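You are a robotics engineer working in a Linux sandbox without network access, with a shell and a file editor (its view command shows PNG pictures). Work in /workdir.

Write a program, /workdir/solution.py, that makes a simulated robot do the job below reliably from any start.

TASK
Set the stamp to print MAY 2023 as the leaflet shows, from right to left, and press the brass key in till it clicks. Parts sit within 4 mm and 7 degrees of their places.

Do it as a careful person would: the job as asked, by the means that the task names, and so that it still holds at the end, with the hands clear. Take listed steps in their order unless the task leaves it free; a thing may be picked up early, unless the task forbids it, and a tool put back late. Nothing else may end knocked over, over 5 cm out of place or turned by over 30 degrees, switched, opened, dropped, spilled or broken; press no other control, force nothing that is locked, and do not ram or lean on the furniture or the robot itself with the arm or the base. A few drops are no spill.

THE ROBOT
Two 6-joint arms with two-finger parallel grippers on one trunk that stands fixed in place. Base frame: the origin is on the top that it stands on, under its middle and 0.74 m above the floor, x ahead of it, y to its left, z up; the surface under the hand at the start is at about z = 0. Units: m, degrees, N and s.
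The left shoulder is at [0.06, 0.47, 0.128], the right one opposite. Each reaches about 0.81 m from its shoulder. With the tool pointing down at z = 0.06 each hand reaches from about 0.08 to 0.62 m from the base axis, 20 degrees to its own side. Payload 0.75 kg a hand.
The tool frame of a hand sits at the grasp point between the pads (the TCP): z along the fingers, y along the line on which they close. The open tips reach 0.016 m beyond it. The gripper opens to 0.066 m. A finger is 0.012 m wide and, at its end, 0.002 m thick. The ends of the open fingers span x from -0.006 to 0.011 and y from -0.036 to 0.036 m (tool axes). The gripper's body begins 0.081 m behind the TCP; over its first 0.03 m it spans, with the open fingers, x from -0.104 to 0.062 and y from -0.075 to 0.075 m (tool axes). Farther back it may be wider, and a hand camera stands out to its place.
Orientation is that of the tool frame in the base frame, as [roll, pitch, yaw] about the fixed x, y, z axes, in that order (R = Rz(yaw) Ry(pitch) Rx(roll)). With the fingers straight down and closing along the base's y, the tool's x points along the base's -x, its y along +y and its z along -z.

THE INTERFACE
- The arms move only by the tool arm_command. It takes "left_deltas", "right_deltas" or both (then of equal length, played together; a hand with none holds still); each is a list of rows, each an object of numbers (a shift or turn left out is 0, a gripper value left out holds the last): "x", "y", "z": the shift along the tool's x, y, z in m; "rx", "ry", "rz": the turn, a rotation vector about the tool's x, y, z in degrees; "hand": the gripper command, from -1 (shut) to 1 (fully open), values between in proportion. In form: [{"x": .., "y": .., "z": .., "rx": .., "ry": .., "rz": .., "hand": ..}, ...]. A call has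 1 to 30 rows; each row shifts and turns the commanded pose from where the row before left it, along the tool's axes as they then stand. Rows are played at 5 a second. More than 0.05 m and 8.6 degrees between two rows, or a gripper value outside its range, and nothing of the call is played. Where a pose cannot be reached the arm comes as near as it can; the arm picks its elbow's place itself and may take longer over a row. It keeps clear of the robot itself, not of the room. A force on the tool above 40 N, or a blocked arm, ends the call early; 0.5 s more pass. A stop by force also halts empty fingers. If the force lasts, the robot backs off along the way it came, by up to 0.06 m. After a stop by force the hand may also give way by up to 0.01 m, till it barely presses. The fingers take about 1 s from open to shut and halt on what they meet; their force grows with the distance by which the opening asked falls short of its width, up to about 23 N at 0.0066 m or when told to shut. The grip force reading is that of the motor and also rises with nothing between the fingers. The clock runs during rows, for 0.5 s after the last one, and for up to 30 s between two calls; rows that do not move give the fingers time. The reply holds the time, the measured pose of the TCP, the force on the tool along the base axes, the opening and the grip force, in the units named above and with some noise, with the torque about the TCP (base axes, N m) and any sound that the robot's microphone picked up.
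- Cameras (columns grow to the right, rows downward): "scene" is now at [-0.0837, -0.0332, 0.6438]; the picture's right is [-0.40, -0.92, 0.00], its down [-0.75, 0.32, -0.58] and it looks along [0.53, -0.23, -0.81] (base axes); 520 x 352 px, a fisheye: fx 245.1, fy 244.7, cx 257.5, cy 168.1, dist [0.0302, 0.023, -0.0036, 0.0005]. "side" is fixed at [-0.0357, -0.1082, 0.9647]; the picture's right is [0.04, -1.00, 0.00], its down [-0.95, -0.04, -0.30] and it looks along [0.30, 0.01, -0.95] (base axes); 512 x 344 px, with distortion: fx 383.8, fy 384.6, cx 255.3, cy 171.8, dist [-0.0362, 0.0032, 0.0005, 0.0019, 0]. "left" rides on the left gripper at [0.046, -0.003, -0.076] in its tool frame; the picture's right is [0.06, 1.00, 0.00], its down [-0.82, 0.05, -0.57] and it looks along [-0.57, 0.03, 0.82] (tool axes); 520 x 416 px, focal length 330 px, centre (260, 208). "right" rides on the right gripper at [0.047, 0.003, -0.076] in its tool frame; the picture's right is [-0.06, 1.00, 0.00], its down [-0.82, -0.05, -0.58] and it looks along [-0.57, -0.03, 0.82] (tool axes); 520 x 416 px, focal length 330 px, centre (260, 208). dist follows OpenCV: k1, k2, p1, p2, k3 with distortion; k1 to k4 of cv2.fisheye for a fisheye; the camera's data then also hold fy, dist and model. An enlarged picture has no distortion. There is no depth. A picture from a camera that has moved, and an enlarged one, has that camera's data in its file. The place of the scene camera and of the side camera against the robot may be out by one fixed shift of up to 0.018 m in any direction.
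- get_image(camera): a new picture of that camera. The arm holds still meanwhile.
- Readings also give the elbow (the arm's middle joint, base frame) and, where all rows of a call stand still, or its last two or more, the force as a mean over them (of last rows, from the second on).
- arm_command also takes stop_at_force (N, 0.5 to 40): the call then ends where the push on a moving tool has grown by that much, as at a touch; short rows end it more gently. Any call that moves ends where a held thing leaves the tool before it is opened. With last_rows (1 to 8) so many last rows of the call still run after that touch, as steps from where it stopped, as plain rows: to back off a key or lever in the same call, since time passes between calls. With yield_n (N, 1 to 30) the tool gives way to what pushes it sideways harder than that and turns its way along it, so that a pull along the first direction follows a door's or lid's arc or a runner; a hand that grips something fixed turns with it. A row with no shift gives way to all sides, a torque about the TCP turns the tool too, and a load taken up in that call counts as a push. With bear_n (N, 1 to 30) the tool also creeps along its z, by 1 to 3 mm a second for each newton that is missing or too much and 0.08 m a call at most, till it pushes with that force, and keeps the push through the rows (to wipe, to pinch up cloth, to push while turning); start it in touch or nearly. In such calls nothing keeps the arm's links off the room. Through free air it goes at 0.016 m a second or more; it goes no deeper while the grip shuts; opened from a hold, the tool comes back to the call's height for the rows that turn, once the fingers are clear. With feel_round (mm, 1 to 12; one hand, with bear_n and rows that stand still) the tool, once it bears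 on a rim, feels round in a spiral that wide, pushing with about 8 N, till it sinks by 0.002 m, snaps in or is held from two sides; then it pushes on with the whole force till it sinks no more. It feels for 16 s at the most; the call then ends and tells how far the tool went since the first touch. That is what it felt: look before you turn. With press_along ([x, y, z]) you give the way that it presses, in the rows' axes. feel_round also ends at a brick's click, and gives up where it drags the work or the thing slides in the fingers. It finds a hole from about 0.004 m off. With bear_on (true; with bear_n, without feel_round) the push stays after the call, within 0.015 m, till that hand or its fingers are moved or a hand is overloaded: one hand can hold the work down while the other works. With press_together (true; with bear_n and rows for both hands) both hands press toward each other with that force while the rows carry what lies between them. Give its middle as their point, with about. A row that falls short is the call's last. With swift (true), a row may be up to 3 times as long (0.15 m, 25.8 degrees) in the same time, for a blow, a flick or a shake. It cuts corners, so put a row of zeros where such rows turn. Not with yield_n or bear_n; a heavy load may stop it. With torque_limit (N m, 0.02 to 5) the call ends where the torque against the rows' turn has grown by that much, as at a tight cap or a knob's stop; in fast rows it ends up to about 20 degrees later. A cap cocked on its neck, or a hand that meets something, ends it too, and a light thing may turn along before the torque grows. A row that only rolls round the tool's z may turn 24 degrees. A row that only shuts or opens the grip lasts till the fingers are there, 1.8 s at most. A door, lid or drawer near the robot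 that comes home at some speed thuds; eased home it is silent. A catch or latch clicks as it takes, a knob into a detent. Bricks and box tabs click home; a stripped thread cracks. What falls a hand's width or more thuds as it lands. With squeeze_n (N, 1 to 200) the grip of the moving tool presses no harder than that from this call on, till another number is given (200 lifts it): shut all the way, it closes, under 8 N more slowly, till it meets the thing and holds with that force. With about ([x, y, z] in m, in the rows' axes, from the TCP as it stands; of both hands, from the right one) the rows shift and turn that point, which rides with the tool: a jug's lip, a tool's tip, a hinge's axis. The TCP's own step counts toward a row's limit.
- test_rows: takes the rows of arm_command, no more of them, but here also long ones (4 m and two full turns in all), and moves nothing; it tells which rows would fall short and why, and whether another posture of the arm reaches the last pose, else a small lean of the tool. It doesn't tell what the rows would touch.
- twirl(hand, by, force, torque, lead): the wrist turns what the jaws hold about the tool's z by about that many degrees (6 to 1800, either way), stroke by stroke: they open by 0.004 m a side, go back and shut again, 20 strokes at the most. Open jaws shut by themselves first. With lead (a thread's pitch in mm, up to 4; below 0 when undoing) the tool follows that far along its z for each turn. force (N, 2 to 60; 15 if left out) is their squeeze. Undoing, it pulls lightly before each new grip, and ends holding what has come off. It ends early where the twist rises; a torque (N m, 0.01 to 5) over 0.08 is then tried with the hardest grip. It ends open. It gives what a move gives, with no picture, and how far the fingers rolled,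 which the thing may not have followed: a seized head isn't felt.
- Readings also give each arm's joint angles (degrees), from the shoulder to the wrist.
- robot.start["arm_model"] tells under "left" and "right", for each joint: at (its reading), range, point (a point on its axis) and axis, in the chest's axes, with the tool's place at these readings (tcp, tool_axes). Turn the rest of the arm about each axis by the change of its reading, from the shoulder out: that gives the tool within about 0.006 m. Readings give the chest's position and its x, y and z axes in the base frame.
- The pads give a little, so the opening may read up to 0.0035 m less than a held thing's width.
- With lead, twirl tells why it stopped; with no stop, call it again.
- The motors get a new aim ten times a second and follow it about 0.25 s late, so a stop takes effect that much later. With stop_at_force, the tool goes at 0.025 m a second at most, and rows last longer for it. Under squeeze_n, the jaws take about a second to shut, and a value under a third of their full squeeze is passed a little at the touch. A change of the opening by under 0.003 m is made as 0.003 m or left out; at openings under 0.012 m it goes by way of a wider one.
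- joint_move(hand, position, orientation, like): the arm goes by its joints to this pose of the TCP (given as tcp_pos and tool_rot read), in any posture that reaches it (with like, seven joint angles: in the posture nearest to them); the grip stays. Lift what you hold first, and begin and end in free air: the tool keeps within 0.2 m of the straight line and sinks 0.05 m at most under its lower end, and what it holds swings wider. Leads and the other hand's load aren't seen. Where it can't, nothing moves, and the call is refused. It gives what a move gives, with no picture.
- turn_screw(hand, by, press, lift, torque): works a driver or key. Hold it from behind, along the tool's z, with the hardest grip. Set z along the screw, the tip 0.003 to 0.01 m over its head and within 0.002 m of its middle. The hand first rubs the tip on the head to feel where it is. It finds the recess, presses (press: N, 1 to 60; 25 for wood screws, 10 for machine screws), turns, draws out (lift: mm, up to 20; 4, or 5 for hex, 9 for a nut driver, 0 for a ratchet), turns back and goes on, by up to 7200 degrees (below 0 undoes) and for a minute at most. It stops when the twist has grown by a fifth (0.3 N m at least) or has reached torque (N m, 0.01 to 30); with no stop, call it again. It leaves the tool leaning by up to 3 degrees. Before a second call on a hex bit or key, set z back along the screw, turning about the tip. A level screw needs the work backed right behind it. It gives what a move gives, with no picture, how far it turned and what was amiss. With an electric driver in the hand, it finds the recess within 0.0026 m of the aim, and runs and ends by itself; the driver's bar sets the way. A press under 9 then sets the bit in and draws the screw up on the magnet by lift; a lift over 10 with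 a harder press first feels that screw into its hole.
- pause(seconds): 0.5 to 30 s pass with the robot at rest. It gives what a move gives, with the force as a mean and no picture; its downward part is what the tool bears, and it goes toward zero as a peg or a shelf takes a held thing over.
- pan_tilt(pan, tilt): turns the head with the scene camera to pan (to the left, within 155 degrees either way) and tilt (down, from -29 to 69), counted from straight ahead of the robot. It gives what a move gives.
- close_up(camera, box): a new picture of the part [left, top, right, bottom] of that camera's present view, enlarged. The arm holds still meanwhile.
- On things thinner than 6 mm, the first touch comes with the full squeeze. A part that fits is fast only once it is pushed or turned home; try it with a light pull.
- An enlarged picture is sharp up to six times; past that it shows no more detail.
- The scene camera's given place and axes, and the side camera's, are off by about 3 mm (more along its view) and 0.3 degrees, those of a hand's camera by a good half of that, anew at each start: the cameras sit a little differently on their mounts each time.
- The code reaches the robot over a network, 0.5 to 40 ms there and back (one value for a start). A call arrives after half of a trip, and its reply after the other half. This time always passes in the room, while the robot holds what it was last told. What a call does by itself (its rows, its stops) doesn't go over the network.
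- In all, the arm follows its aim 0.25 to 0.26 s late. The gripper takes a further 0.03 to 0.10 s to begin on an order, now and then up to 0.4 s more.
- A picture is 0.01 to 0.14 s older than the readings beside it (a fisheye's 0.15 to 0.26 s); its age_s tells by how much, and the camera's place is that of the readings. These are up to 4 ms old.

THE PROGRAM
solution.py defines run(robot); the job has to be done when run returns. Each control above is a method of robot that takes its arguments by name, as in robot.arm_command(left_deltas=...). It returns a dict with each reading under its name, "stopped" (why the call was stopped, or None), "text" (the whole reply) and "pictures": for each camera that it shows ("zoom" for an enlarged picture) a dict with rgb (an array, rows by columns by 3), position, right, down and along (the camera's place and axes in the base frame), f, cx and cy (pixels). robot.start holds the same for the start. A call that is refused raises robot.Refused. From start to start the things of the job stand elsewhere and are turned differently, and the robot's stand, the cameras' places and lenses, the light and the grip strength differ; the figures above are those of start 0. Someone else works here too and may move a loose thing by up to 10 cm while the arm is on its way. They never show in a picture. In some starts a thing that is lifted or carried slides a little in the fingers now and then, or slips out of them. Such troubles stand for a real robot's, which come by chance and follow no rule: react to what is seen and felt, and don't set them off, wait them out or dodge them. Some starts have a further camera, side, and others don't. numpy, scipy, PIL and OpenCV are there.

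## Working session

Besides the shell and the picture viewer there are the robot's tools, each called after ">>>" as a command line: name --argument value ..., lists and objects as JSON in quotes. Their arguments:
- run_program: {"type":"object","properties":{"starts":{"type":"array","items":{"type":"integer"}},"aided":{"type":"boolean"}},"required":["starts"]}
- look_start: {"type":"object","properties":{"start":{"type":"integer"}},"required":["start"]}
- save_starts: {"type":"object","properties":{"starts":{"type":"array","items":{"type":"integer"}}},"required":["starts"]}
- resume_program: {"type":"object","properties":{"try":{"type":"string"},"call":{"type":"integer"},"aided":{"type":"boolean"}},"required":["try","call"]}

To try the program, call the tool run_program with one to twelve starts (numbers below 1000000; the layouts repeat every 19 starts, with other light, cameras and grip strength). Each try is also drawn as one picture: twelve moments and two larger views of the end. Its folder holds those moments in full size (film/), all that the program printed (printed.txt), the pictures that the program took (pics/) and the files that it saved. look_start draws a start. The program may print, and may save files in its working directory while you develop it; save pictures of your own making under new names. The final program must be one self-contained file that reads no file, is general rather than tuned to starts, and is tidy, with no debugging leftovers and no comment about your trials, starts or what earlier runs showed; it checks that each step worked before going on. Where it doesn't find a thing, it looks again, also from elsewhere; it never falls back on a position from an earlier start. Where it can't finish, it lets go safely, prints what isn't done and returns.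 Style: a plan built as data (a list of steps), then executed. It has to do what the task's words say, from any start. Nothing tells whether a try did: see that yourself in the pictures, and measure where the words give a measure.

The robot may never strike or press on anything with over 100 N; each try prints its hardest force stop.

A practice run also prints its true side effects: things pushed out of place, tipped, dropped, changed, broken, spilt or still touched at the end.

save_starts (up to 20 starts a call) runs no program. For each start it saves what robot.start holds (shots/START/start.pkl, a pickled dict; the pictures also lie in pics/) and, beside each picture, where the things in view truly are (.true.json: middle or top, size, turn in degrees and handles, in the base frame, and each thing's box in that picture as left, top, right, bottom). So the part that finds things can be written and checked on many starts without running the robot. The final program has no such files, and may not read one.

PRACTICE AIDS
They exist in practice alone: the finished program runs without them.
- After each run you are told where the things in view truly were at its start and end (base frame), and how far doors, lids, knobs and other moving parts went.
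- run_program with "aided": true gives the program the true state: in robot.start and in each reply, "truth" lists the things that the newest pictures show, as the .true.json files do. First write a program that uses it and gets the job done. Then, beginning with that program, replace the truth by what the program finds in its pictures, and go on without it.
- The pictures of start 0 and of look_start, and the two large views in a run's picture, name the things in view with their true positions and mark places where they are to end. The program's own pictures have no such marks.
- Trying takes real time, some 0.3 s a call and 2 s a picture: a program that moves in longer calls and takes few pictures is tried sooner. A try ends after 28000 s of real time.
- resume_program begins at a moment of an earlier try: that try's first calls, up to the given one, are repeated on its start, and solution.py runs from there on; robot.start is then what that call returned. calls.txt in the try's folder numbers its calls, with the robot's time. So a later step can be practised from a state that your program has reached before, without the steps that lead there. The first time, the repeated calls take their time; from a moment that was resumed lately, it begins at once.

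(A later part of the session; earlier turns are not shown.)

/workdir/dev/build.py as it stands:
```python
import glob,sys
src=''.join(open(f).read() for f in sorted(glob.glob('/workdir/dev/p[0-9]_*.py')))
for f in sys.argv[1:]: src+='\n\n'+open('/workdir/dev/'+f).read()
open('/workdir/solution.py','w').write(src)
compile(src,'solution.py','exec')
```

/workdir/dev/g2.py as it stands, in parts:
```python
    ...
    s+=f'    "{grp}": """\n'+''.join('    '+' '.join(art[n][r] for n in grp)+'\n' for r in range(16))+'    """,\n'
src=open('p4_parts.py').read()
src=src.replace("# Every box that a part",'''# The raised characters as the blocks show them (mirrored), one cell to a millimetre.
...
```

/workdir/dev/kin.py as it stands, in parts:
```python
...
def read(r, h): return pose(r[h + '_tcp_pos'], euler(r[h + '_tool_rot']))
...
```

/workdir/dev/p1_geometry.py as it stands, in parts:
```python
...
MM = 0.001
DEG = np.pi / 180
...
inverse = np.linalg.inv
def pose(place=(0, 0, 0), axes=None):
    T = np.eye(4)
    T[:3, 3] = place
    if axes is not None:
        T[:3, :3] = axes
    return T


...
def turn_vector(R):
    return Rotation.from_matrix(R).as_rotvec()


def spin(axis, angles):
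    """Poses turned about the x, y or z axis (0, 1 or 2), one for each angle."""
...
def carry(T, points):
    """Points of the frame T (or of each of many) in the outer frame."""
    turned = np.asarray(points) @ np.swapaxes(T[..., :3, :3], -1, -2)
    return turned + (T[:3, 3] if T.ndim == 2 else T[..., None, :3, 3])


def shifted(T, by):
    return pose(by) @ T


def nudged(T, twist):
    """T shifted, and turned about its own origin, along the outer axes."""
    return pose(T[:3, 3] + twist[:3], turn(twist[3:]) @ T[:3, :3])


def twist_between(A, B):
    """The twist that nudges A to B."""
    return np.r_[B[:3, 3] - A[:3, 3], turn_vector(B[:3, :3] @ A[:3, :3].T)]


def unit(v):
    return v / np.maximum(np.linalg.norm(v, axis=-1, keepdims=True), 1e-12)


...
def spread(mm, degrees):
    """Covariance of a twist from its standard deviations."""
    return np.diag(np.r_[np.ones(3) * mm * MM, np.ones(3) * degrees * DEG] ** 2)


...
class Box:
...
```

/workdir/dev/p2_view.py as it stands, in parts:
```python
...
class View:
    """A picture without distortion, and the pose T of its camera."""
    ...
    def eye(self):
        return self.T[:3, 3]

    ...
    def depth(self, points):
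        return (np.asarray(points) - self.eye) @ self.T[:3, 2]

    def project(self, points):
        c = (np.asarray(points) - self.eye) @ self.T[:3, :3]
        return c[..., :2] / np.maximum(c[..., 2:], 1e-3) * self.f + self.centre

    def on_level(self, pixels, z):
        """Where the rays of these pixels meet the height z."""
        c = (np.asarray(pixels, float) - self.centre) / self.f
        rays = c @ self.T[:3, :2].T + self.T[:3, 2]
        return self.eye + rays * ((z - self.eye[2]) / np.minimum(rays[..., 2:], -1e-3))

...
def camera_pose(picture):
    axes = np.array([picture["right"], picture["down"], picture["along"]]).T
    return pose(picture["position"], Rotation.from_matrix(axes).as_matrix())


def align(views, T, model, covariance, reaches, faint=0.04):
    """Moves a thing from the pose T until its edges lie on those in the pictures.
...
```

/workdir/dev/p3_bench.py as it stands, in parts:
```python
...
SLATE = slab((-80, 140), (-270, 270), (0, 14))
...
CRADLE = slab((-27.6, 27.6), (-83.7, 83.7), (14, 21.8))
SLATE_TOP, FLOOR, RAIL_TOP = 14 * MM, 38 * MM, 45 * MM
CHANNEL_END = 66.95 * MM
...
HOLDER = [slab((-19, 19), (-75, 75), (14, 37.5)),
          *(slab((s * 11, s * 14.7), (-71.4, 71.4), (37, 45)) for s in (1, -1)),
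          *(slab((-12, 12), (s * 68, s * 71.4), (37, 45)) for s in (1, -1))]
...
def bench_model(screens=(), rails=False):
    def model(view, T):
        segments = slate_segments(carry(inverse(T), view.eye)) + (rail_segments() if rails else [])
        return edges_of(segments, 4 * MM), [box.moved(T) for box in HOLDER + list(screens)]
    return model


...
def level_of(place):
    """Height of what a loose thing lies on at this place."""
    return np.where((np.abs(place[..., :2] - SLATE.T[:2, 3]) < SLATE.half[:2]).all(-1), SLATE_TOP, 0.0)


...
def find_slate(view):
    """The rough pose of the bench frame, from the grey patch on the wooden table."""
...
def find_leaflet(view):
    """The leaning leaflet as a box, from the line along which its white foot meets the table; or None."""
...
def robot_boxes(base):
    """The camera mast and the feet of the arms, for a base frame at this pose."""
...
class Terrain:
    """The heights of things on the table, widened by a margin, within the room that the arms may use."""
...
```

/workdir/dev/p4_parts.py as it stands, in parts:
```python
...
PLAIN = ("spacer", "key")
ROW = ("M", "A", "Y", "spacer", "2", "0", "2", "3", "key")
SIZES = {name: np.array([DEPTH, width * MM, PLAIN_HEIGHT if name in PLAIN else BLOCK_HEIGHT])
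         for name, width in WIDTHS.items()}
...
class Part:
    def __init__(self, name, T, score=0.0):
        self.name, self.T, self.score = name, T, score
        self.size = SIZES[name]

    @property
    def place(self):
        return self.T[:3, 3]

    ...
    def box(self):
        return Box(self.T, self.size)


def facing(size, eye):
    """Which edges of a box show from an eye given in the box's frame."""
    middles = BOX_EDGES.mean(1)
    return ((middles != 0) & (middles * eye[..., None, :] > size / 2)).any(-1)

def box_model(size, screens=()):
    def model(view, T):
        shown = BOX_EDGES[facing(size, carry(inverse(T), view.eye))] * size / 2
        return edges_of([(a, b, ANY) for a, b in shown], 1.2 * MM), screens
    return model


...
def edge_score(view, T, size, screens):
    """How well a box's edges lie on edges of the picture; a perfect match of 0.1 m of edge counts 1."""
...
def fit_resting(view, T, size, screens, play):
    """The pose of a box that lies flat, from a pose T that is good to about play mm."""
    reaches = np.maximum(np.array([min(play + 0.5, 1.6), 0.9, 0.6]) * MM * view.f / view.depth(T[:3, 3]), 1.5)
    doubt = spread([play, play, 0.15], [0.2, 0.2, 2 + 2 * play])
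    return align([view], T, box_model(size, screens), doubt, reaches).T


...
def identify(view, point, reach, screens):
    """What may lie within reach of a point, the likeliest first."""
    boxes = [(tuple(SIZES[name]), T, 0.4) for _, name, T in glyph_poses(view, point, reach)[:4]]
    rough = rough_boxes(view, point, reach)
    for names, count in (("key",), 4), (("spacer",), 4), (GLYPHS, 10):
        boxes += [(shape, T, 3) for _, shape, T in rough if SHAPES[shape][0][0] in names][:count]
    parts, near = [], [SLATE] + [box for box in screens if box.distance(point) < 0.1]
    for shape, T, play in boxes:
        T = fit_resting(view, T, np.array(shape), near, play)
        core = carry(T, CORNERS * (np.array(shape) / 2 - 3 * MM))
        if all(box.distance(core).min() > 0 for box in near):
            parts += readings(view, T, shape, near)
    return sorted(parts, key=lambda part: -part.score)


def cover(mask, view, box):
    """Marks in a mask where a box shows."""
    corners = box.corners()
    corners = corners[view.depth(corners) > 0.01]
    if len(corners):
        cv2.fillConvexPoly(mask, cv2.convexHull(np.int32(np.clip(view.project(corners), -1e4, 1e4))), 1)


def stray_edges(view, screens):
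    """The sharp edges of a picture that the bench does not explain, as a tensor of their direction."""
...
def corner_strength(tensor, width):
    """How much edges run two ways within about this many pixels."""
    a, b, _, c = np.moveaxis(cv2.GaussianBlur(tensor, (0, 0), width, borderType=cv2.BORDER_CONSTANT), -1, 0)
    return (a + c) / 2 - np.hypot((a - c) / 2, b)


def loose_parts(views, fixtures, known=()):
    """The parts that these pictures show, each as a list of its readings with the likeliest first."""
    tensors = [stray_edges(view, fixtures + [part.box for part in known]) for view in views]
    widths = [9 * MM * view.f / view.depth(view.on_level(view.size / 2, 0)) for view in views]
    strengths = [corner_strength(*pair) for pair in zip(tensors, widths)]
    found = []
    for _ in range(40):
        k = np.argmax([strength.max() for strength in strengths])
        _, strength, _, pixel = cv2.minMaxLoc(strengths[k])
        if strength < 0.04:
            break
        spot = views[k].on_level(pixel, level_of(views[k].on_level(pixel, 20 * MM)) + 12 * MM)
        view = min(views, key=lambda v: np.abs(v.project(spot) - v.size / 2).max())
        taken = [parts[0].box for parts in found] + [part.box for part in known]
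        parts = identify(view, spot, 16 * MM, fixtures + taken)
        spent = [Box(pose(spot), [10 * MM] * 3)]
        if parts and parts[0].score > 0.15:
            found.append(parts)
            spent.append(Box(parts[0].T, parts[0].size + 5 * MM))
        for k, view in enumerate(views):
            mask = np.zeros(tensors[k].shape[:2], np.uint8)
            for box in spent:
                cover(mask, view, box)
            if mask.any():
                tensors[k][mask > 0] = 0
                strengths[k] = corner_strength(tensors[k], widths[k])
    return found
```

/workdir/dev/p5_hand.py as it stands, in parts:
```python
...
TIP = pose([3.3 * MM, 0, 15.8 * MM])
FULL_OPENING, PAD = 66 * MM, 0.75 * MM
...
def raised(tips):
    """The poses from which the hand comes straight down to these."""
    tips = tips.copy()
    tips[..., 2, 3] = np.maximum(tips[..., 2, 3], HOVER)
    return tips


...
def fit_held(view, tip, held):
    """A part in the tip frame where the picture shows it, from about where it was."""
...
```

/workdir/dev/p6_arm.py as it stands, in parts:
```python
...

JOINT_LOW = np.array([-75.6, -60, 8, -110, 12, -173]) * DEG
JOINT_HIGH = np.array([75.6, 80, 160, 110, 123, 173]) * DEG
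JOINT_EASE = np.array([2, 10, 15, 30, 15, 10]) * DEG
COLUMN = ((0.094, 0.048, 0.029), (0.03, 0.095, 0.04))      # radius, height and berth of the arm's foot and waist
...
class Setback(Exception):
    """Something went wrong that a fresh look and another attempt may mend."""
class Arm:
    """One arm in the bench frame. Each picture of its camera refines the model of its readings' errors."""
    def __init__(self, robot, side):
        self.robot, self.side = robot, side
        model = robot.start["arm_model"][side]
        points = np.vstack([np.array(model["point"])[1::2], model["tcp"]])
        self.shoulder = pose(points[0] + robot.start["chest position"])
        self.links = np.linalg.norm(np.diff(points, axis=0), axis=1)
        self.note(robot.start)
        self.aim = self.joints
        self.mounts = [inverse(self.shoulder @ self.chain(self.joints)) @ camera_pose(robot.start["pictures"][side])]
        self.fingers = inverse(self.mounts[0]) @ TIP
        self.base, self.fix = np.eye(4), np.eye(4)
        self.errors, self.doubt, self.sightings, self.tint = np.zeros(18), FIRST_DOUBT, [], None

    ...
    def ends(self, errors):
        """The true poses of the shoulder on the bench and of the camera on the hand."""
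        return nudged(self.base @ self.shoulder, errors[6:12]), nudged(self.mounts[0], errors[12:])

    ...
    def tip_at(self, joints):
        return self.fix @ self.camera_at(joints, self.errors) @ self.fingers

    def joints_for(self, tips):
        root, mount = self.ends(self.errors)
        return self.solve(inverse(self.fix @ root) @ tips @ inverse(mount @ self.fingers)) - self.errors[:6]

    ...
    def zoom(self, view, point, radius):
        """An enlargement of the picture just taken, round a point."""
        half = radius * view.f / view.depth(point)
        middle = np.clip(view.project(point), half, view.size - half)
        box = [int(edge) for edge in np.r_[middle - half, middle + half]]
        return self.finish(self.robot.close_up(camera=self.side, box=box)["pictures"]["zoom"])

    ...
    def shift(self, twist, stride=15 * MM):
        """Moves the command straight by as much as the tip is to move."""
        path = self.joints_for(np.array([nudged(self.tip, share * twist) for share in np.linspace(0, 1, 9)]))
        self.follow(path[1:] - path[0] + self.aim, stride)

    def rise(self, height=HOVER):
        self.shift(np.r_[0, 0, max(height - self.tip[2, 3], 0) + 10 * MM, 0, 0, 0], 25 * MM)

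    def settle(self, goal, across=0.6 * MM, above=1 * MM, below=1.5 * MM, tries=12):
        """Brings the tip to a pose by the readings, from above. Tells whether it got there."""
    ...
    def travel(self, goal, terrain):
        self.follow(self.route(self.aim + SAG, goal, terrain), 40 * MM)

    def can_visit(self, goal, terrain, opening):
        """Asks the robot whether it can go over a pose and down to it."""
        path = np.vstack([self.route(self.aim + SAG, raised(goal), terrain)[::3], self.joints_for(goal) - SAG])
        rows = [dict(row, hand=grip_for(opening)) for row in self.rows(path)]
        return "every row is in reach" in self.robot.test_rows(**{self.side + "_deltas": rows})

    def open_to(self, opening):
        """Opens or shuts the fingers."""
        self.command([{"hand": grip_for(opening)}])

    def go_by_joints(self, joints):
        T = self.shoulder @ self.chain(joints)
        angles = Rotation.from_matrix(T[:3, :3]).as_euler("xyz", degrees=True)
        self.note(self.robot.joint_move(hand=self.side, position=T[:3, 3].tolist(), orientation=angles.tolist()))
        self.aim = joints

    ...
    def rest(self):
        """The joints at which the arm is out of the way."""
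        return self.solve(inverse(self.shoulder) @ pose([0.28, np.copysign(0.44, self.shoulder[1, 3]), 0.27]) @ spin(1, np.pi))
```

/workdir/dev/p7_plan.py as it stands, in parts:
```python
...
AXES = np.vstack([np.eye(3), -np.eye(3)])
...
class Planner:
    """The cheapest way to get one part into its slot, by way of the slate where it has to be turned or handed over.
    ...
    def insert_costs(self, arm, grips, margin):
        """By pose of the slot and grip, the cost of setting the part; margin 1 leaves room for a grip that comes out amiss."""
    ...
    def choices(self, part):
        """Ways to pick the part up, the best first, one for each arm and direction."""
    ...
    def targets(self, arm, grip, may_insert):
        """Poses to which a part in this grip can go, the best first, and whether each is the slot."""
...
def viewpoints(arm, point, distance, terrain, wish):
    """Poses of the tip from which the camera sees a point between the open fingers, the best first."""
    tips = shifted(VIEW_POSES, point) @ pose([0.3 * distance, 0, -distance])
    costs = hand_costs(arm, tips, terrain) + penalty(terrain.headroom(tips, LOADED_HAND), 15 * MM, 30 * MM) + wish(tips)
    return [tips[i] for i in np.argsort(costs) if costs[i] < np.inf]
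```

View /workdir/pics/a.png

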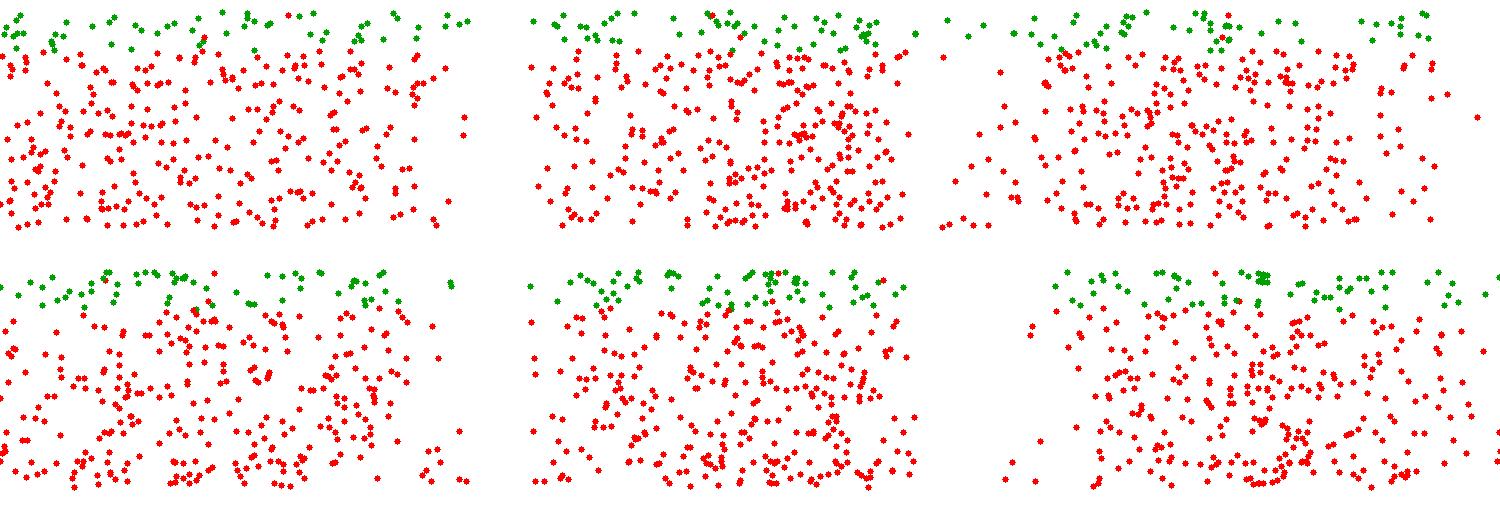

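```bash
cd /workdir/dev; sed -i 's/-75.6, -60/-76.3, -60/; s/np.array(\[75.6, 80/np.array([76.3, 80/; s/JOINT_EASE = np.array(\[2, 10/JOINT_EASE = np.array([2.5, 10/' p6_arm.py
python3 - <<'E'
s=open('p4_parts.py').read()
s=s.replace('''        self.size = SIZES[name]

''','''        self.size = SIZES[name]
        self.odds = {}      # by name, how far the best reading as that part falls behind this one

''',1)
s=s.replace('''        return Box(self.T, self.size)

''','''        return Box(self.T, self.size)

    @property
    def upright(self):
        return (abs(self.T[2, 2]) if self.name in PLAIN else self.T[2, 2]) > 0.7

''',1)
s=s.replace('''"""What may lie within reach of a point, the likeliest first."""''','''"""The likeliest part within reach of a point, or None."""''')
s=s.replace('''    return sorted(parts, key=lambda part: -part.score)
''','''    parts.sort(key=lambda part: part.score)
    if not parts or parts[-1].score < 0.15:
        return None
    parts[-1].odds = {part.name: part.score - parts[-1].score for part in parts}
    return parts[-1]
''')
a=s.index('def loose_parts')
s=s[:a]+'''def loose_parts(views, screens):
    """The parts that these pictures show, apart from the things that are given as screens."""
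    tensors = [stray_edges(view, screens) for view in views]
    widths = [9 * MM * view.f / view.depth(view.on_level(view.size / 2, 0)) for view in views]
    strengths = [corner_strength(*pair) for pair in zip(tensors, widths)]
    found = []
    for _ in range(5 * len(views)):
        k = np.argmax([strength.max() for strength in strengths])
        _, strength, _, pixel = cv2.minMaxLoc(strengths[k])
        if strength < 0.04:
            break
        spot = views[k].on_level(pixel, level_of(views[k].on_level(pixel, 20 * MM)) + 12 * MM)
        view = min(views, key=lambda v: np.abs(v.project(spot) - v.size / 2).max())
        part = identify(view, spot, 16 * MM, screens + [part.box for part in found])
        spent = [Box(pose(spot), [10 * MM] * 3)]
        if part:
            found.append(part)
            spent.append(Box(part.T, part.size + 5 * MM))
        for k, view in enumerate(views):
            mask = np.zeros(tensors[k].shape[:2], np.uint8)
            for box in spent:
                cover(mask, view, box)
            if mask.any():
                tensors[k][mask > 0] = 0
                strengths[k] = corner_strength(tensors[k], widths[k])
    return found
'''
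open('p4_parts.py','w').write(s)
E
cat > p8_job.py <<'E'


# ---------------------------------------------------------------- the job

NEAR_TILES = [(x, y) for x in (0.125, -0.065) for y in (0.27, 0.09, -0.09, -0.27)]
FAR_TILES = [(0.3, y) for y in (0.36, 0.18, 0, -0.18, -0.36)] + [(x, y) for x in (0.125, -0.065) for y in (0.45, -0.45)]
# Where a hand looks to learn its errors: the point (y toward its own side), and the camera's heading and slope.
CALIBRATION_VIEWS = [((0.0, 0.03), 90, 20), ((0.04, 0.03), 20, 40), ((0.05, 0.06), -50, 15),
                     ((0.09, 0.22), -80, 40), ((0.0, 0.22), 170, 25), ((0.0, 0.05), 130, 45)]


class Failure(Exception):
    """The job cannot be finished."""


def sight_lines(arm, tips, point):
    """The directions in which the camera sees a point from these poses of the tip."""
    return unit(point - (tips @ inverse(arm.fingers))[:, :3, 3])


class Job:
    def __init__(self, robot):
        self.robot = robot
        self.arms = [Arm(robot, "right"), Arm(robot, "left")]
        self.active = None
        self.leaflet, self.loose, self.placed = [], [], []

    # What stands where

    @property
    def base(self):
        """The robot's base frame on the bench."""
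        return np.mean([arm.ends(arm.errors)[0] @ inverse(arm.shoulder) for arm in self.arms], 0)

    def obstacles(self, but=None):
        parts = [part.box for part in self.loose + self.placed if part is not but]
        return [CRADLE, *HOLDER, *self.leaflet, *robot_boxes(self.base), *parts]

    def terrain(self, but=None):
        return Terrain(self.obstacles(but) + [SLATE], self.base)

    def see(self, arm, held=None):
        return arm.see([part.box for part in self.loose + self.placed], held)

    def scene_view(self, point, half=42):
        """An enlargement of the head's fisheye picture round a point of the slate's level."""
        ray = unit(carry(inverse(self.head), [*point, SLATE_TOP]))
        middle = np.array([self.lens["cx"], self.lens["cy"]]) + self.lens["f"] * np.arccos(ray[2]) * unit(ray[:2])
        middle = np.clip(middle, half, np.array(self.lens["rgb"].shape[1::-1]) - half)
        box = [int(edge) for edge in np.r_[middle - half, middle + half]]
        return View(self.robot.close_up(camera="scene", box=box)["pictures"]["zoom"], self.head)

    def find_bench(self):
        """Finds the slate with the holder, and the leaflet behind them."""
        for arm in self.arms[::-1]:
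            arm.go_by_joints(arm.rest)
        for pan, tilt in (0, 60), (-20, 52), (20, 52):
            self.robot.pan_tilt(pan=pan, tilt=tilt)
            self.lens = self.robot.get_image(camera="scene")["pictures"]["scene"]
            self.head = camera_pose(self.lens)
            overview = self.scene_view((0.28, 0.0), 160)
            self.head = inverse(find_slate(overview)) @ self.head
            views = [self.scene_view(point) for point in NEAR_TILES]
            T = align(views, np.eye(4), bench_model(), spread(15, 1), [40, 20, 10, 5, 3, 2]).T
            fit = align(views, T, bench_model(rails=True), spread(15, 1), [2, 2])
            if fit.support > 0.5:
                break
        else:
            raise Failure("the slate with the holder is not to be seen")
        self.head = inverse(fit.T) @ self.head
        for view in views + [overview]:
            view.T = self.head
        self.tint = np.median([tint for tint in map(slate_tint, views) if tint is not None], 0)
        overview.log -= self.tint
        self.leaflet = [box for box in [find_leaflet(overview)] if box]
        base = self.head @ inverse(camera_pose(self.lens))
        middle = inverse(base)[:3, 3] * [1, 1, 0]
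        for arm in self.arms:
            arm.base = spin(2, turn_vector(base[:3, :3])[2]) @ pose(-middle)

    def calibrate(self, side):
        """Lets a hand look at the bench from several sides, to learn how its readings are out."""
        arm = next(arm for arm in self.arms if arm.side == side)
        mirror = np.sign(arm.shoulder[1, 3])
        for (x, y), heading, slope in CALIBRATION_VIEWS:
            point = np.array([x, mirror * y, 0.03])
            line = (spin(2, -mirror * heading * DEG) @ spin(1, -slope * DEG))[:3, :3] @ -Z
            self.look_at(arm, point, 0.115, lambda tips: 8 * (1 - sight_lines(arm, tips, point) @ line) - 3 * tips[:, 2, 2])
        if len(arm.sightings) < 3 or arm.tint is None:
            raise Failure(f"the {side} hand's camera does not find the bench")

    def survey(self, tiles=NEAR_TILES):
        """Finds the loose parts with the head's camera."""
        self.use(None)
        views = [self.scene_view(point) for point in tiles]
        for view in views:
            view.log -= self.tint
        self.loose = []
        self.loose = loose_parts(views, self.obstacles())

    # Moving about

    def use(self, arm):
        """Makes room for this arm by sending the other one to rest."""
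        if self.active not in (None, arm):
            self.active.travel(self.active.tip_at(self.active.rest), self.terrain())
        self.active = arm

    def look_at(self, arm, point, distance, wish):
        self.use(arm)
        terrain = self.terrain()
        for tip in viewpoints(arm, point, distance, terrain, wish)[:20]:
            if arm.can_visit(tip, terrain, FULL_OPENING):
                arm.travel(tip, terrain)
                if arm.opening < FULL_OPENING - MM:
                    arm.open_to(FULL_OPENING)
                return self.see(arm)
        raise Setback(f"the {arm.side} hand has no place to look from")

    def likeliest(self, name):
        """The loose part that is most likely the named one; the bench is searched again while there is none."""
        for tiles in (NEAR_TILES, NEAR_TILES + FAR_TILES, None):
            merits = [part.odds.get(name, -1) + 0.1 * part.upright + min(part.score - 0.35, 0) for part in self.loose]
            if merits and max(merits) > -0.3:
                return self.loose[np.argmax(merits)]
            if tiles:
                self.survey(tiles)
        raise Failure(f"no {name} is to be seen")

    def inspect(self, arm, part, near):
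        """Reads a part afresh from close by, with the hand near a pose, and notes what is new round it."""
        joints = arm.joints_for(near)

        def wish(tips):
            end_on = np.abs(sight_lines(arm, tips, part.place) @ part.T[:3, 2])
            return 0.3 * np.linalg.norm(arm.joints_for(tips) - joints, axis=1) + 5 * np.maximum(0.55 - end_on, 0)
        view = self.look_at(arm, part.place, 0.085, wish)
        self.loose.remove(part)
        seen = identify(arm.zoom(view, part.place, 42 * MM), part.place, 10 * MM, self.obstacles())
        if not seen or seen.score < 0.25:
            raise Setback(f"the {part.name} is not where it was")
        self.loose.append(seen)
        return seen

    # Handling a part

    def slot_for(self, name):
        """The named part in the next place of the row."""
        size = SIZES[name]
        right = -CHANNEL_END + sum(part.size[1] for part in self.placed)
        return Part(name, pose([0, right + size[1] / 2, FLOOR + size[2] / 2]))

    def planner(self, part):
        return Planner(self.arms, self.slot_for(part.name), self.terrain(part), self.obstacles(part))

    def pick(self, planner, part):
        """Picks a part up. Gives the arm, and the part in the frame of its tip."""
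        for _, arm, grip, opening in itertools.islice(planner.choices(part), 30):
            self.use(arm)
            if arm.can_visit(part.T @ grip, planner.terrain, opening):
                break
        else:
            raise Failure(f"no hand can get at the {part.name}")
        arm.travel(raised(part.T @ grip), self.terrain())
        arm.open_to(opening)
        arm.settle(shifted(part.T @ grip, 30 * MM * Z), 2 * MM, 6 * MM, 6 * MM)
        view = self.see(arm)
        screens = [SLATE] + planner.obstacles
        T = fit_resting(view, part.T, part.size, screens, 1.5)
        if edge_score(view, T, part.size, screens) < 0.1:
            raise Setback(f"the {part.name} is not where it was")
        part.T = T
        if not arm.settle(T @ grip, 0.8 * MM):
            arm.settle(T @ grip, 2 * MM, 2 * MM, 3 * MM, tries=0) or print("pick: loose settle")
        held = Part(part.name, inverse(arm.tip) @ T)
        arm.open_to(0)
        width = np.abs(grip[:3, 1]) @ part.size
        if not -5 * MM < arm.opening - width < 1.5 * MM:
            arm.open_to(opening)
            raise Setback(f"the fingers did not shut on the {part.name}")
        self.loose.remove(part)
        arm.rise()
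        return arm, self.view_held(arm, between_pads(held))

    def view_held(self, arm, held):
        """Where a held part is in the fingers now."""
        view = self.see(arm, held)
        seen = fit_held(view, arm.tip, held)
        if arm.opening < 4 * MM:
            raise Setback(f"the {held.name} slipped out of the fingers")
        return seen

    def put(self, planner, arm, held, may_insert):
        """Takes a held part to its slot or, if this grip will not do for that, to the slate. Tells whether it is set."""
        for attempt in range(5):
            grip = inverse(held.T)
            for T, is_slot in planner.targets(arm, grip, may_insert and attempt < 3)[:30]:
                if arm.can_visit(T @ grip, planner.terrain, arm.opening):
                    break
            else:
                raise Failure(f"there is no place for the {held.name}")
            arm.travel(raised(shifted(T @ grip, 8 * MM * is_slot * Y)), planner.terrain)
            done, held = (self.insert if is_slot else self.set_down)(planner, arm, held, T)
            if done:
                return is_slot
            arm.rise()
        raise Failure(f"the {held.name} cannot be put down")

    def let_go(self, arm, held):
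        arm.open_to(np.abs(held.T[1, :3]) @ held.size + 10 * MM)
        arm.rise()

    def set_down(self, planner, arm, held, T):
        arm.settle(shifted(T @ inverse(held.T), 20 * MM * Z), 3 * MM, 6 * MM, 6 * MM)
        seen = self.view_held(arm, held)
        slid = twist_between(held.T, seen.T)
        if np.linalg.norm(slid[:3]) > 2 * MM or np.linalg.norm(slid[3:]) > 4 * DEG:
            return False, seen
        arm.settle(T @ inverse(seen.T), 3 * MM, 0.7 * MM, 3 * MM, tries=4)
        part = Part(held.name, T, 1.0)
        part.odds = {held.name: 0}
        self.let_go(arm, held)
        self.loose.append(part)
        return True, seen

    def insert(self, planner, arm, held, T):
        """Lowers a held part into the channel a little to the left of its place, and slides it home."""
        free = CHANNEL_END - T[1, 3] - held.size[1] / 2
        gap = min(3 * MM, free / 2)

        def tip(left, up):
            return shifted(T, [0, left, up]) @ inverse(held.T)
        over = RAIL_TOP - FLOOR + 3 * MM
        arm.settle(tip(7 * MM, over + 20 * MM), 2 * MM, 5 * MM, 5 * MM)
        held = self.view_held(arm, held)
        if planner.insert_costs(arm, inverse(held.T)[None], 0).min() == np.inf:
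            return False, held
        arm.settle(tip(4 * MM, over + 2 * MM), 1.2 * MM, 2 * MM, 3 * MM)
        held = self.view_held(arm, held)
        arm.settle(tip(gap, over), 0.5 * MM, 1 * MM, 3 * MM)
        for _ in range(3):
            miss = twist_between(arm.tip, tip(gap, 0))
            if miss[2] > -1 * MM:
                break
            arm.shift(miss, 5 * MM)
        held = self.view_held(arm, held)
        if (arm.tip @ held.T)[2, 3] > T[2, 3] + 3.5 * MM:
            return False, held
        for _ in range(3):
            miss = twist_between(arm.tip, tip(-1.0 * MM, 0))
            arm.shift(miss * [0, 1, 0, 0, 0, 0], 3 * MM)
            if miss[1] > -1.3 * MM:
                break
        self.view_held(arm, held)
        self.let_go(arm, held)
        self.placed.append(Part(held.name, T))
        self.check_last(arm)
        return True, held

    def check_last(self, arm):
        part = self.placed[-1]
        view = self.see(arm)
        screens = self.obstacles(part)
        T = align([view], part.T, box_model(part.size, screens), spread([0.5, 2, 1.5], [1, 1, 1]), [6, 4, 2, 2]).T
        print("placed", part.name, twist_between(part.T, T) / [MM, MM, MM, DEG, DEG, DEG], edge_score(view, T, part.size, screens))

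    def set_part(self, name):
        """Brings the named part into the next place of the row."""
        for _ in range(14):
            try:
                part = self.likeliest(name)
                choice = next(self.planner(part).choices(part), None)
                if choice is None:
                    raise Failure(f"no hand can get at the {name}")
                part = self.inspect(choice.arm, part, part.T @ choice.grip)
                if part.name != name and (part.upright or part.odds.get(name, -1) < -0.3):
                    continue
                planner = self.planner(part)
                arm, held = self.pick(planner, part)
                if self.put(planner, arm, held, part.upright):
                    return
            except Setback as setback:
                print(f"{setback}; looking again")
                self.active.rise()
                self.survey()
        raise Failure(f"the {name} could not be set")

    def press_key(self):
        pass

    def finish(self):
        self.use(None)


def between_pads(held):
    """A part in the tip frame as the shutting fingers leave it: midway and square between them."""
    axis = held.T[:3, :3] @ AXES[np.argmax(AXES @ held.T[1, :3])]
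    return Part(held.name, nudged(held.T, np.r_[0, -held.place[1], 0, np.cross(axis, Y)]))


PLAN = [
    ("find the holder", Job.find_bench),
    ("calibrate the left hand", Job.calibrate, "left"),
    ("calibrate the right hand", Job.calibrate, "right"),
    ("find the parts", Job.survey),
    *((f"set the {name}", Job.set_part, name) for name in ROW),
    ("press the key in", Job.press_key),
    ("take the hands away", Job.finish),
]


def run(robot):
    job = Job(robot)
    for number, (title, step, *arguments) in enumerate(PLAN):
        try:
            step(job, *arguments)
        except (Failure, Setback, robot.Refused) as trouble:
            print(f"Stopped: {trouble}. Not done: {', '.join(title for title, *_ in PLAN[number:])}.")
            return
    print("The stamp is set to MAY 2023 and locked.")
E
cat > dbg.py <<'E'
import pickle,time,traceback
np.set_printoptions(precision=1,suppress=True,linewidth=200)
U6=np.array([1000]*3+[57.3]*3);LOG=[];STATE={'n':0,'t':0,'truth':None}
def say(*a): print(f"[{STATE['t']:.0f}s #{STATE['n']}]",*a)
class Spy:
    def __init__(s,r): s._r=r
    def __getattr__(s,k):
        f=getattr(s._r,k)
        if k in('start','Refused'): return f
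        def g(**kw):
            r=f(**kw);STATE['n']+=1;STATE['t']=r.get('t',STATE['t'])
            if r.get('truth'): STATE['truth']=r['truth']
            if r.get('stopped'): say('STOPPED',r['stopped'])
            for key in r:
                if 'sound' in key or 'hear' in key: say('SOUND',key,r[key])
            return r
        return g
def wrap(owner,name,after):
    f=getattr(owner,name) if owner else globals()[name]
    def g(*a,**k):
        n=STATE['n'];r=f(*a,**k);after(r,n,*a,**k);return r
    if owner: setattr(owner,name,g)
    else: globals()[name]=g
def _see(v,n,arm,screens=(),held=None):
    LOG.append(dict(n=STATE['n'],side=arm.side,T=v.T,tip=arm.tip,opening=arm.opening,held=held and (held.name,held.T),tint=arm.tint,screens=[(b.T,b.half) for b in screens]))
def _loc(f,n,view,cov,screens):
    d=twist_between(view.T,inverse(f.T)@view.T)*U6
    if f.support<.6 or abs(d[:3]).max()>1.5: say('  locate',round(f.support,2),d)
def _settle(ok,n,arm,goal,*a,**k):
    if STATE['n']-n>4 or not ok: say('  settle',ok,STATE['n']-n,twist_between(arm.tip,goal)*U6)
def _ins(p,n,job,arm,part,near): say('inspect',arm.side,part.name,'->',p.name,round(p.score,2),'up',p.T[2,:3],p.place*1e3,'moved',(p.place-part.place)*1e3,{k:round(float(v),2) for k,v in p.odds.items() if -.4<v<0})
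def _held(p,n,view,tip,held):
    w=tip@p.T;LOG[-1]['fit']=p.T
    say('  held',p.name,round(p.score,2),'slid',twist_between(held.T,p.T)*U6,'at',w[:3,3]*1e3,'lean',round(np.arctan2(tip[2,0],-tip[2,2])/DEG))
def _open(r,n,arm,o):
    if o==0: say('  shut',arm.opening,arm.reply[arm.side+'_grasp_force'])
wrap(Arm,'see',_see);wrap(None,'locate_bench',_loc);wrap(Arm,'settle',_settle);wrap(Job,'inspect',_ins);wrap(None,'fit_held',_held);wrap(Arm,'open_to',_open)
wrap(Arm,'can_visit',lambda ok,n,arm,goal,*a:ok or say('  cannot visit',arm.joints_for(goal)/DEG))
wrap(Job,'survey',lambda r,n,job,*a:say('survey',' '.join(f'{p.name}{"" if p.upright else "~"}({p.place[0]*1e3:.0f},{p.place[1]*1e3:.0f}|{p.score:.2f})' for p in job.loose)))
wrap(Job,'calibrate',lambda r,n,job,side:say('calibrated',side,job.active.errors[:6]/DEG,job.active.errors[6:12]*U6,twist_between(inverse(job.active.mounts[0])@TIP,job.active.fingers)*U6))
PLAN=[(t,getattr(Job,f.__name__),*a) for t,f,*a in PLAN]
_run=run
def run(robot):
    t=time.time()
    try: _run(Spy(robot))
    finally:
        pickle.dump(LOG,open('log.pkl','wb'));say('real',round(time.time()-t),'cpu',round(time.process_time()))
E
python3 build.py dbg.py
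```

```text
(no output)
```

>>> run_program --starts '[12]' --aided true

```text
start 12: the program ran to its end; ended at 617 s after 495 calls; force stops 0; side effects: none; picture: runs/019_start12/film.png
truly, at the start (base frame, m): letter m block middle [0.363, -0.073, 0.027], turned 50.0 degrees; letter a block middle [0.396, -0.024, 0.027], turned -48.0 degrees; letter y block middle [0.373, -0.156, 0.027], turned 102.0 degrees; blank spacer middle [0.321, -0.15, 0.025], turned -25.0 degrees; figure two block middle [0.377, -0.326, 0.013], turned 64.0 degrees; figure zero block middle [0.236, -0.321, 0.013], turned 42.0 degrees; figure two block middle [0.225, 0.199, 0.027], turned 141.0 degrees; figure three block middle [0.32, -0.322, 0.013], turned -67.0 degrees; locking key middle [0.18, -0.195, 0.007], turned -7.0 degrees; type holder middle [0.3, -0.025, 0.03], turned -90.0 degrees; typesetting slate middle [0.33, -0.025, 0.011], turned -90.0 degrees; letter j block middle [0.39, -0.205, 0.027], turned -89.0 degrees; letter n block middle [0.33, -0.205, 0.027], turned -91.0 degrees; letter u block middle [0.27, 0.21, 0.027], turned -88.0 degrees; figure four block middle [0.33, 0.21, 0.027], turned -92.0 degrees; stamp leaflet middle [0.589, -0.041, 0.133], turned -97.0 degrees
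truly, at the end (base frame, m): letter m block middle [0.3, -0.082, 0.047], turned -90.0 degrees; letter a block middle [0.3, -0.062, 0.047], turned -90.0 degrees; letter y block middle [0.3, -0.045, 0.047], turned -90.0 degrees; blank spacer middle [0.299, -0.033, 0.048], turned 90.0 degrees; figure two block middle [0.301, -0.021, 0.05], turned -90.0 degrees; figure zero block middle [0.3, -0.007, 0.047], turned -90.0 degrees; figure two block middle [0.3, 0.007, 0.047], turned -90.0 degrees; figure three block middle [0.3, 0.02, 0.047], turned -90.0 degrees; locking key middle [0.3, 0.033, 0.045], turned -90.0 degrees; letter u block middle [0.27, 0.21, 0.027], turned -88.0 degrees; figure four block middle [0.33, 0.21, 0.027], turned -92.0 degrees; letter n block middle [0.33, -0.205, 0.027], turned -91.0 degrees; red ink pad lid middle [0.175, 0.647, 0.008], turned -73.0 degrees; letter j block middle [0.39, -0.205, 0.027], turned -89.0 degrees; ink pad block middle [0.26, 0.722, 0.013], turned -90.0 degrees; blue ink pad lid middle [0.175, 0.722, 0.008], turned -88.0 degrees
2 0.32 slid [-0.8  0.2  2.6 -0.2 -1.3  0.3] at [-80.3 228.5  93.9] lean -7
[440s #363]   held 2 0.35 slid [ 0.7 -0.  -0.8 -0.1 -0.1  0.2] at [-1.1 38.7 82.3] lean -4
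[443s #366]   held 2 0.43 slid [ 0.3 -0.1 -0.6 -0.1 -0.   0.3] at [ 0.3 36.5 62.4] lean -3
[449s #374]   settle True 8 [ 0.3  0.1  2.3 -0.1  0.  -0.1]
[452s #377]   held 2 0.47 slid [ 0.2  0.  -0.7 -0.1 -0.3  0.2] at [ 0.1 34.6 51. ] lean -4
[456s #381]   held 2 0.42 slid [-0.3 -0.   0.8 -0.   0.1 -0. ] at [ 0.6 31.  45.5] lean -3
placed 2 [ 0.2  1.1 -0.8 -0.4  0.8  0.3] 0.6097633775767158
[467s #390] inspect right 3 -> 3 0.79 up [ 0. -0.  1.] [  19.7 -296.8   12.4] moved [ 0.4  0.3 -0. ] {'J': -0.25}
[478s #399]   shut 0.0188 28.0
[480s #401]   held 3 0.32 slid [ 0.6 -0.2 -1.3  0.2 -2.3 -0.3] at [  15.  -299.2   97.8] lean -6
[488s #406]   held 3 0.39 slid [ 0.7  0.1 -1.6 -0.1 -0.1  0. ] at [-0.3 53.8 82.2] lean -3
[497s #414]   settle True 8 [-0.1  0.7  2.3  0.4 -0.   0. ]
[497s #415]   held 3 0.4 slid [-0.   0.  -0.1 -0.  -0.2 -0. ] at [-0.1 47.7 60.4] lean -3
[499s #417]   held 3 0.42 slid [-0.3 -0.2  0.5  0.2 -0.1 -0.1] at [-0.1 49.5 50.1] lean -2
[502s #421]   held 3 0.43 slid [-0.  -0.2  0.1  0.2 -0.1 -0.1] at [-0.9 44.1 48.7] lean -2
placed 3 [-0.3 -0.5 -0.3 -0.2 -0.3 -0.1] 0.17116611914765686
[516s #430] inspect left key -> key 0.77 up [-0. -1.  0.] [-120.1 -170.     7. ] moved [ 0.5  0.5 -0. ] {}
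[537s #440]   shut 0.019 27.4
[538s #442]   locate 0.0 [0. 0. 0. 0. 0. 0.]
[538s #442]   held key 0.5 slid [-1.7 -0.1 -0.7  0.1 -1.5 -0.1] at [-125.4 -173.5   98.1] lean -46
[548s #447]   held key 0.6 slid [-0.9 -0.1  2.1 -0.  -0.7 -0. ] at [   0.4 -129.6   46.3] lean 48
[555s #453]   held key 0.6 slid [-0.  -0.   0.1 -0.   0.  -0. ] at [   0.6 -128.5   47.6] lean 47
[570s #463] inspect right key -> key 0.37 up [-0.  0. -1.] [  -1.7 -131.6   24.5] moved [-1.7 -1.6 -0. ] {}
[585s #472]   shut 0.019 28.0
[587s #474]   held key 0.55 slid [-1.5 -0.1  2.4  0.  -0.8  0. ] at [  -5.4 -136.6   88.4] lean -2
[601s #480]   held key 0.41 slid [ 0.2 -0.1 -0.7  0.1  3.5 -0. ] at [ 0.1 65.4 75.9] lean 0
[603s #483]   held key 0.47 slid [-0.4 -0.2  0.8 -0.   0.4  0. ] at [-0.9 61.1 61.4] lean -3
[609s #489]   held key 0.5 slid [-0.5 -0.1 -0.3 -0.  -2.5  0. ] at [-0.  57.9 48.2] lean -3
[610s #491]   held key 0.53 slid [-0.1  0.  -1.3  0.1 -3.2  0. ] at [-0.3 57.  45.8] lean -3
placed key [ 0.4  0.9  1.1 -0.3 -0.1 -0.3] 0.6251106036374289
The stamp is set to MAY 2023 and locked.
[617s #495] real 905 cpu 93
```

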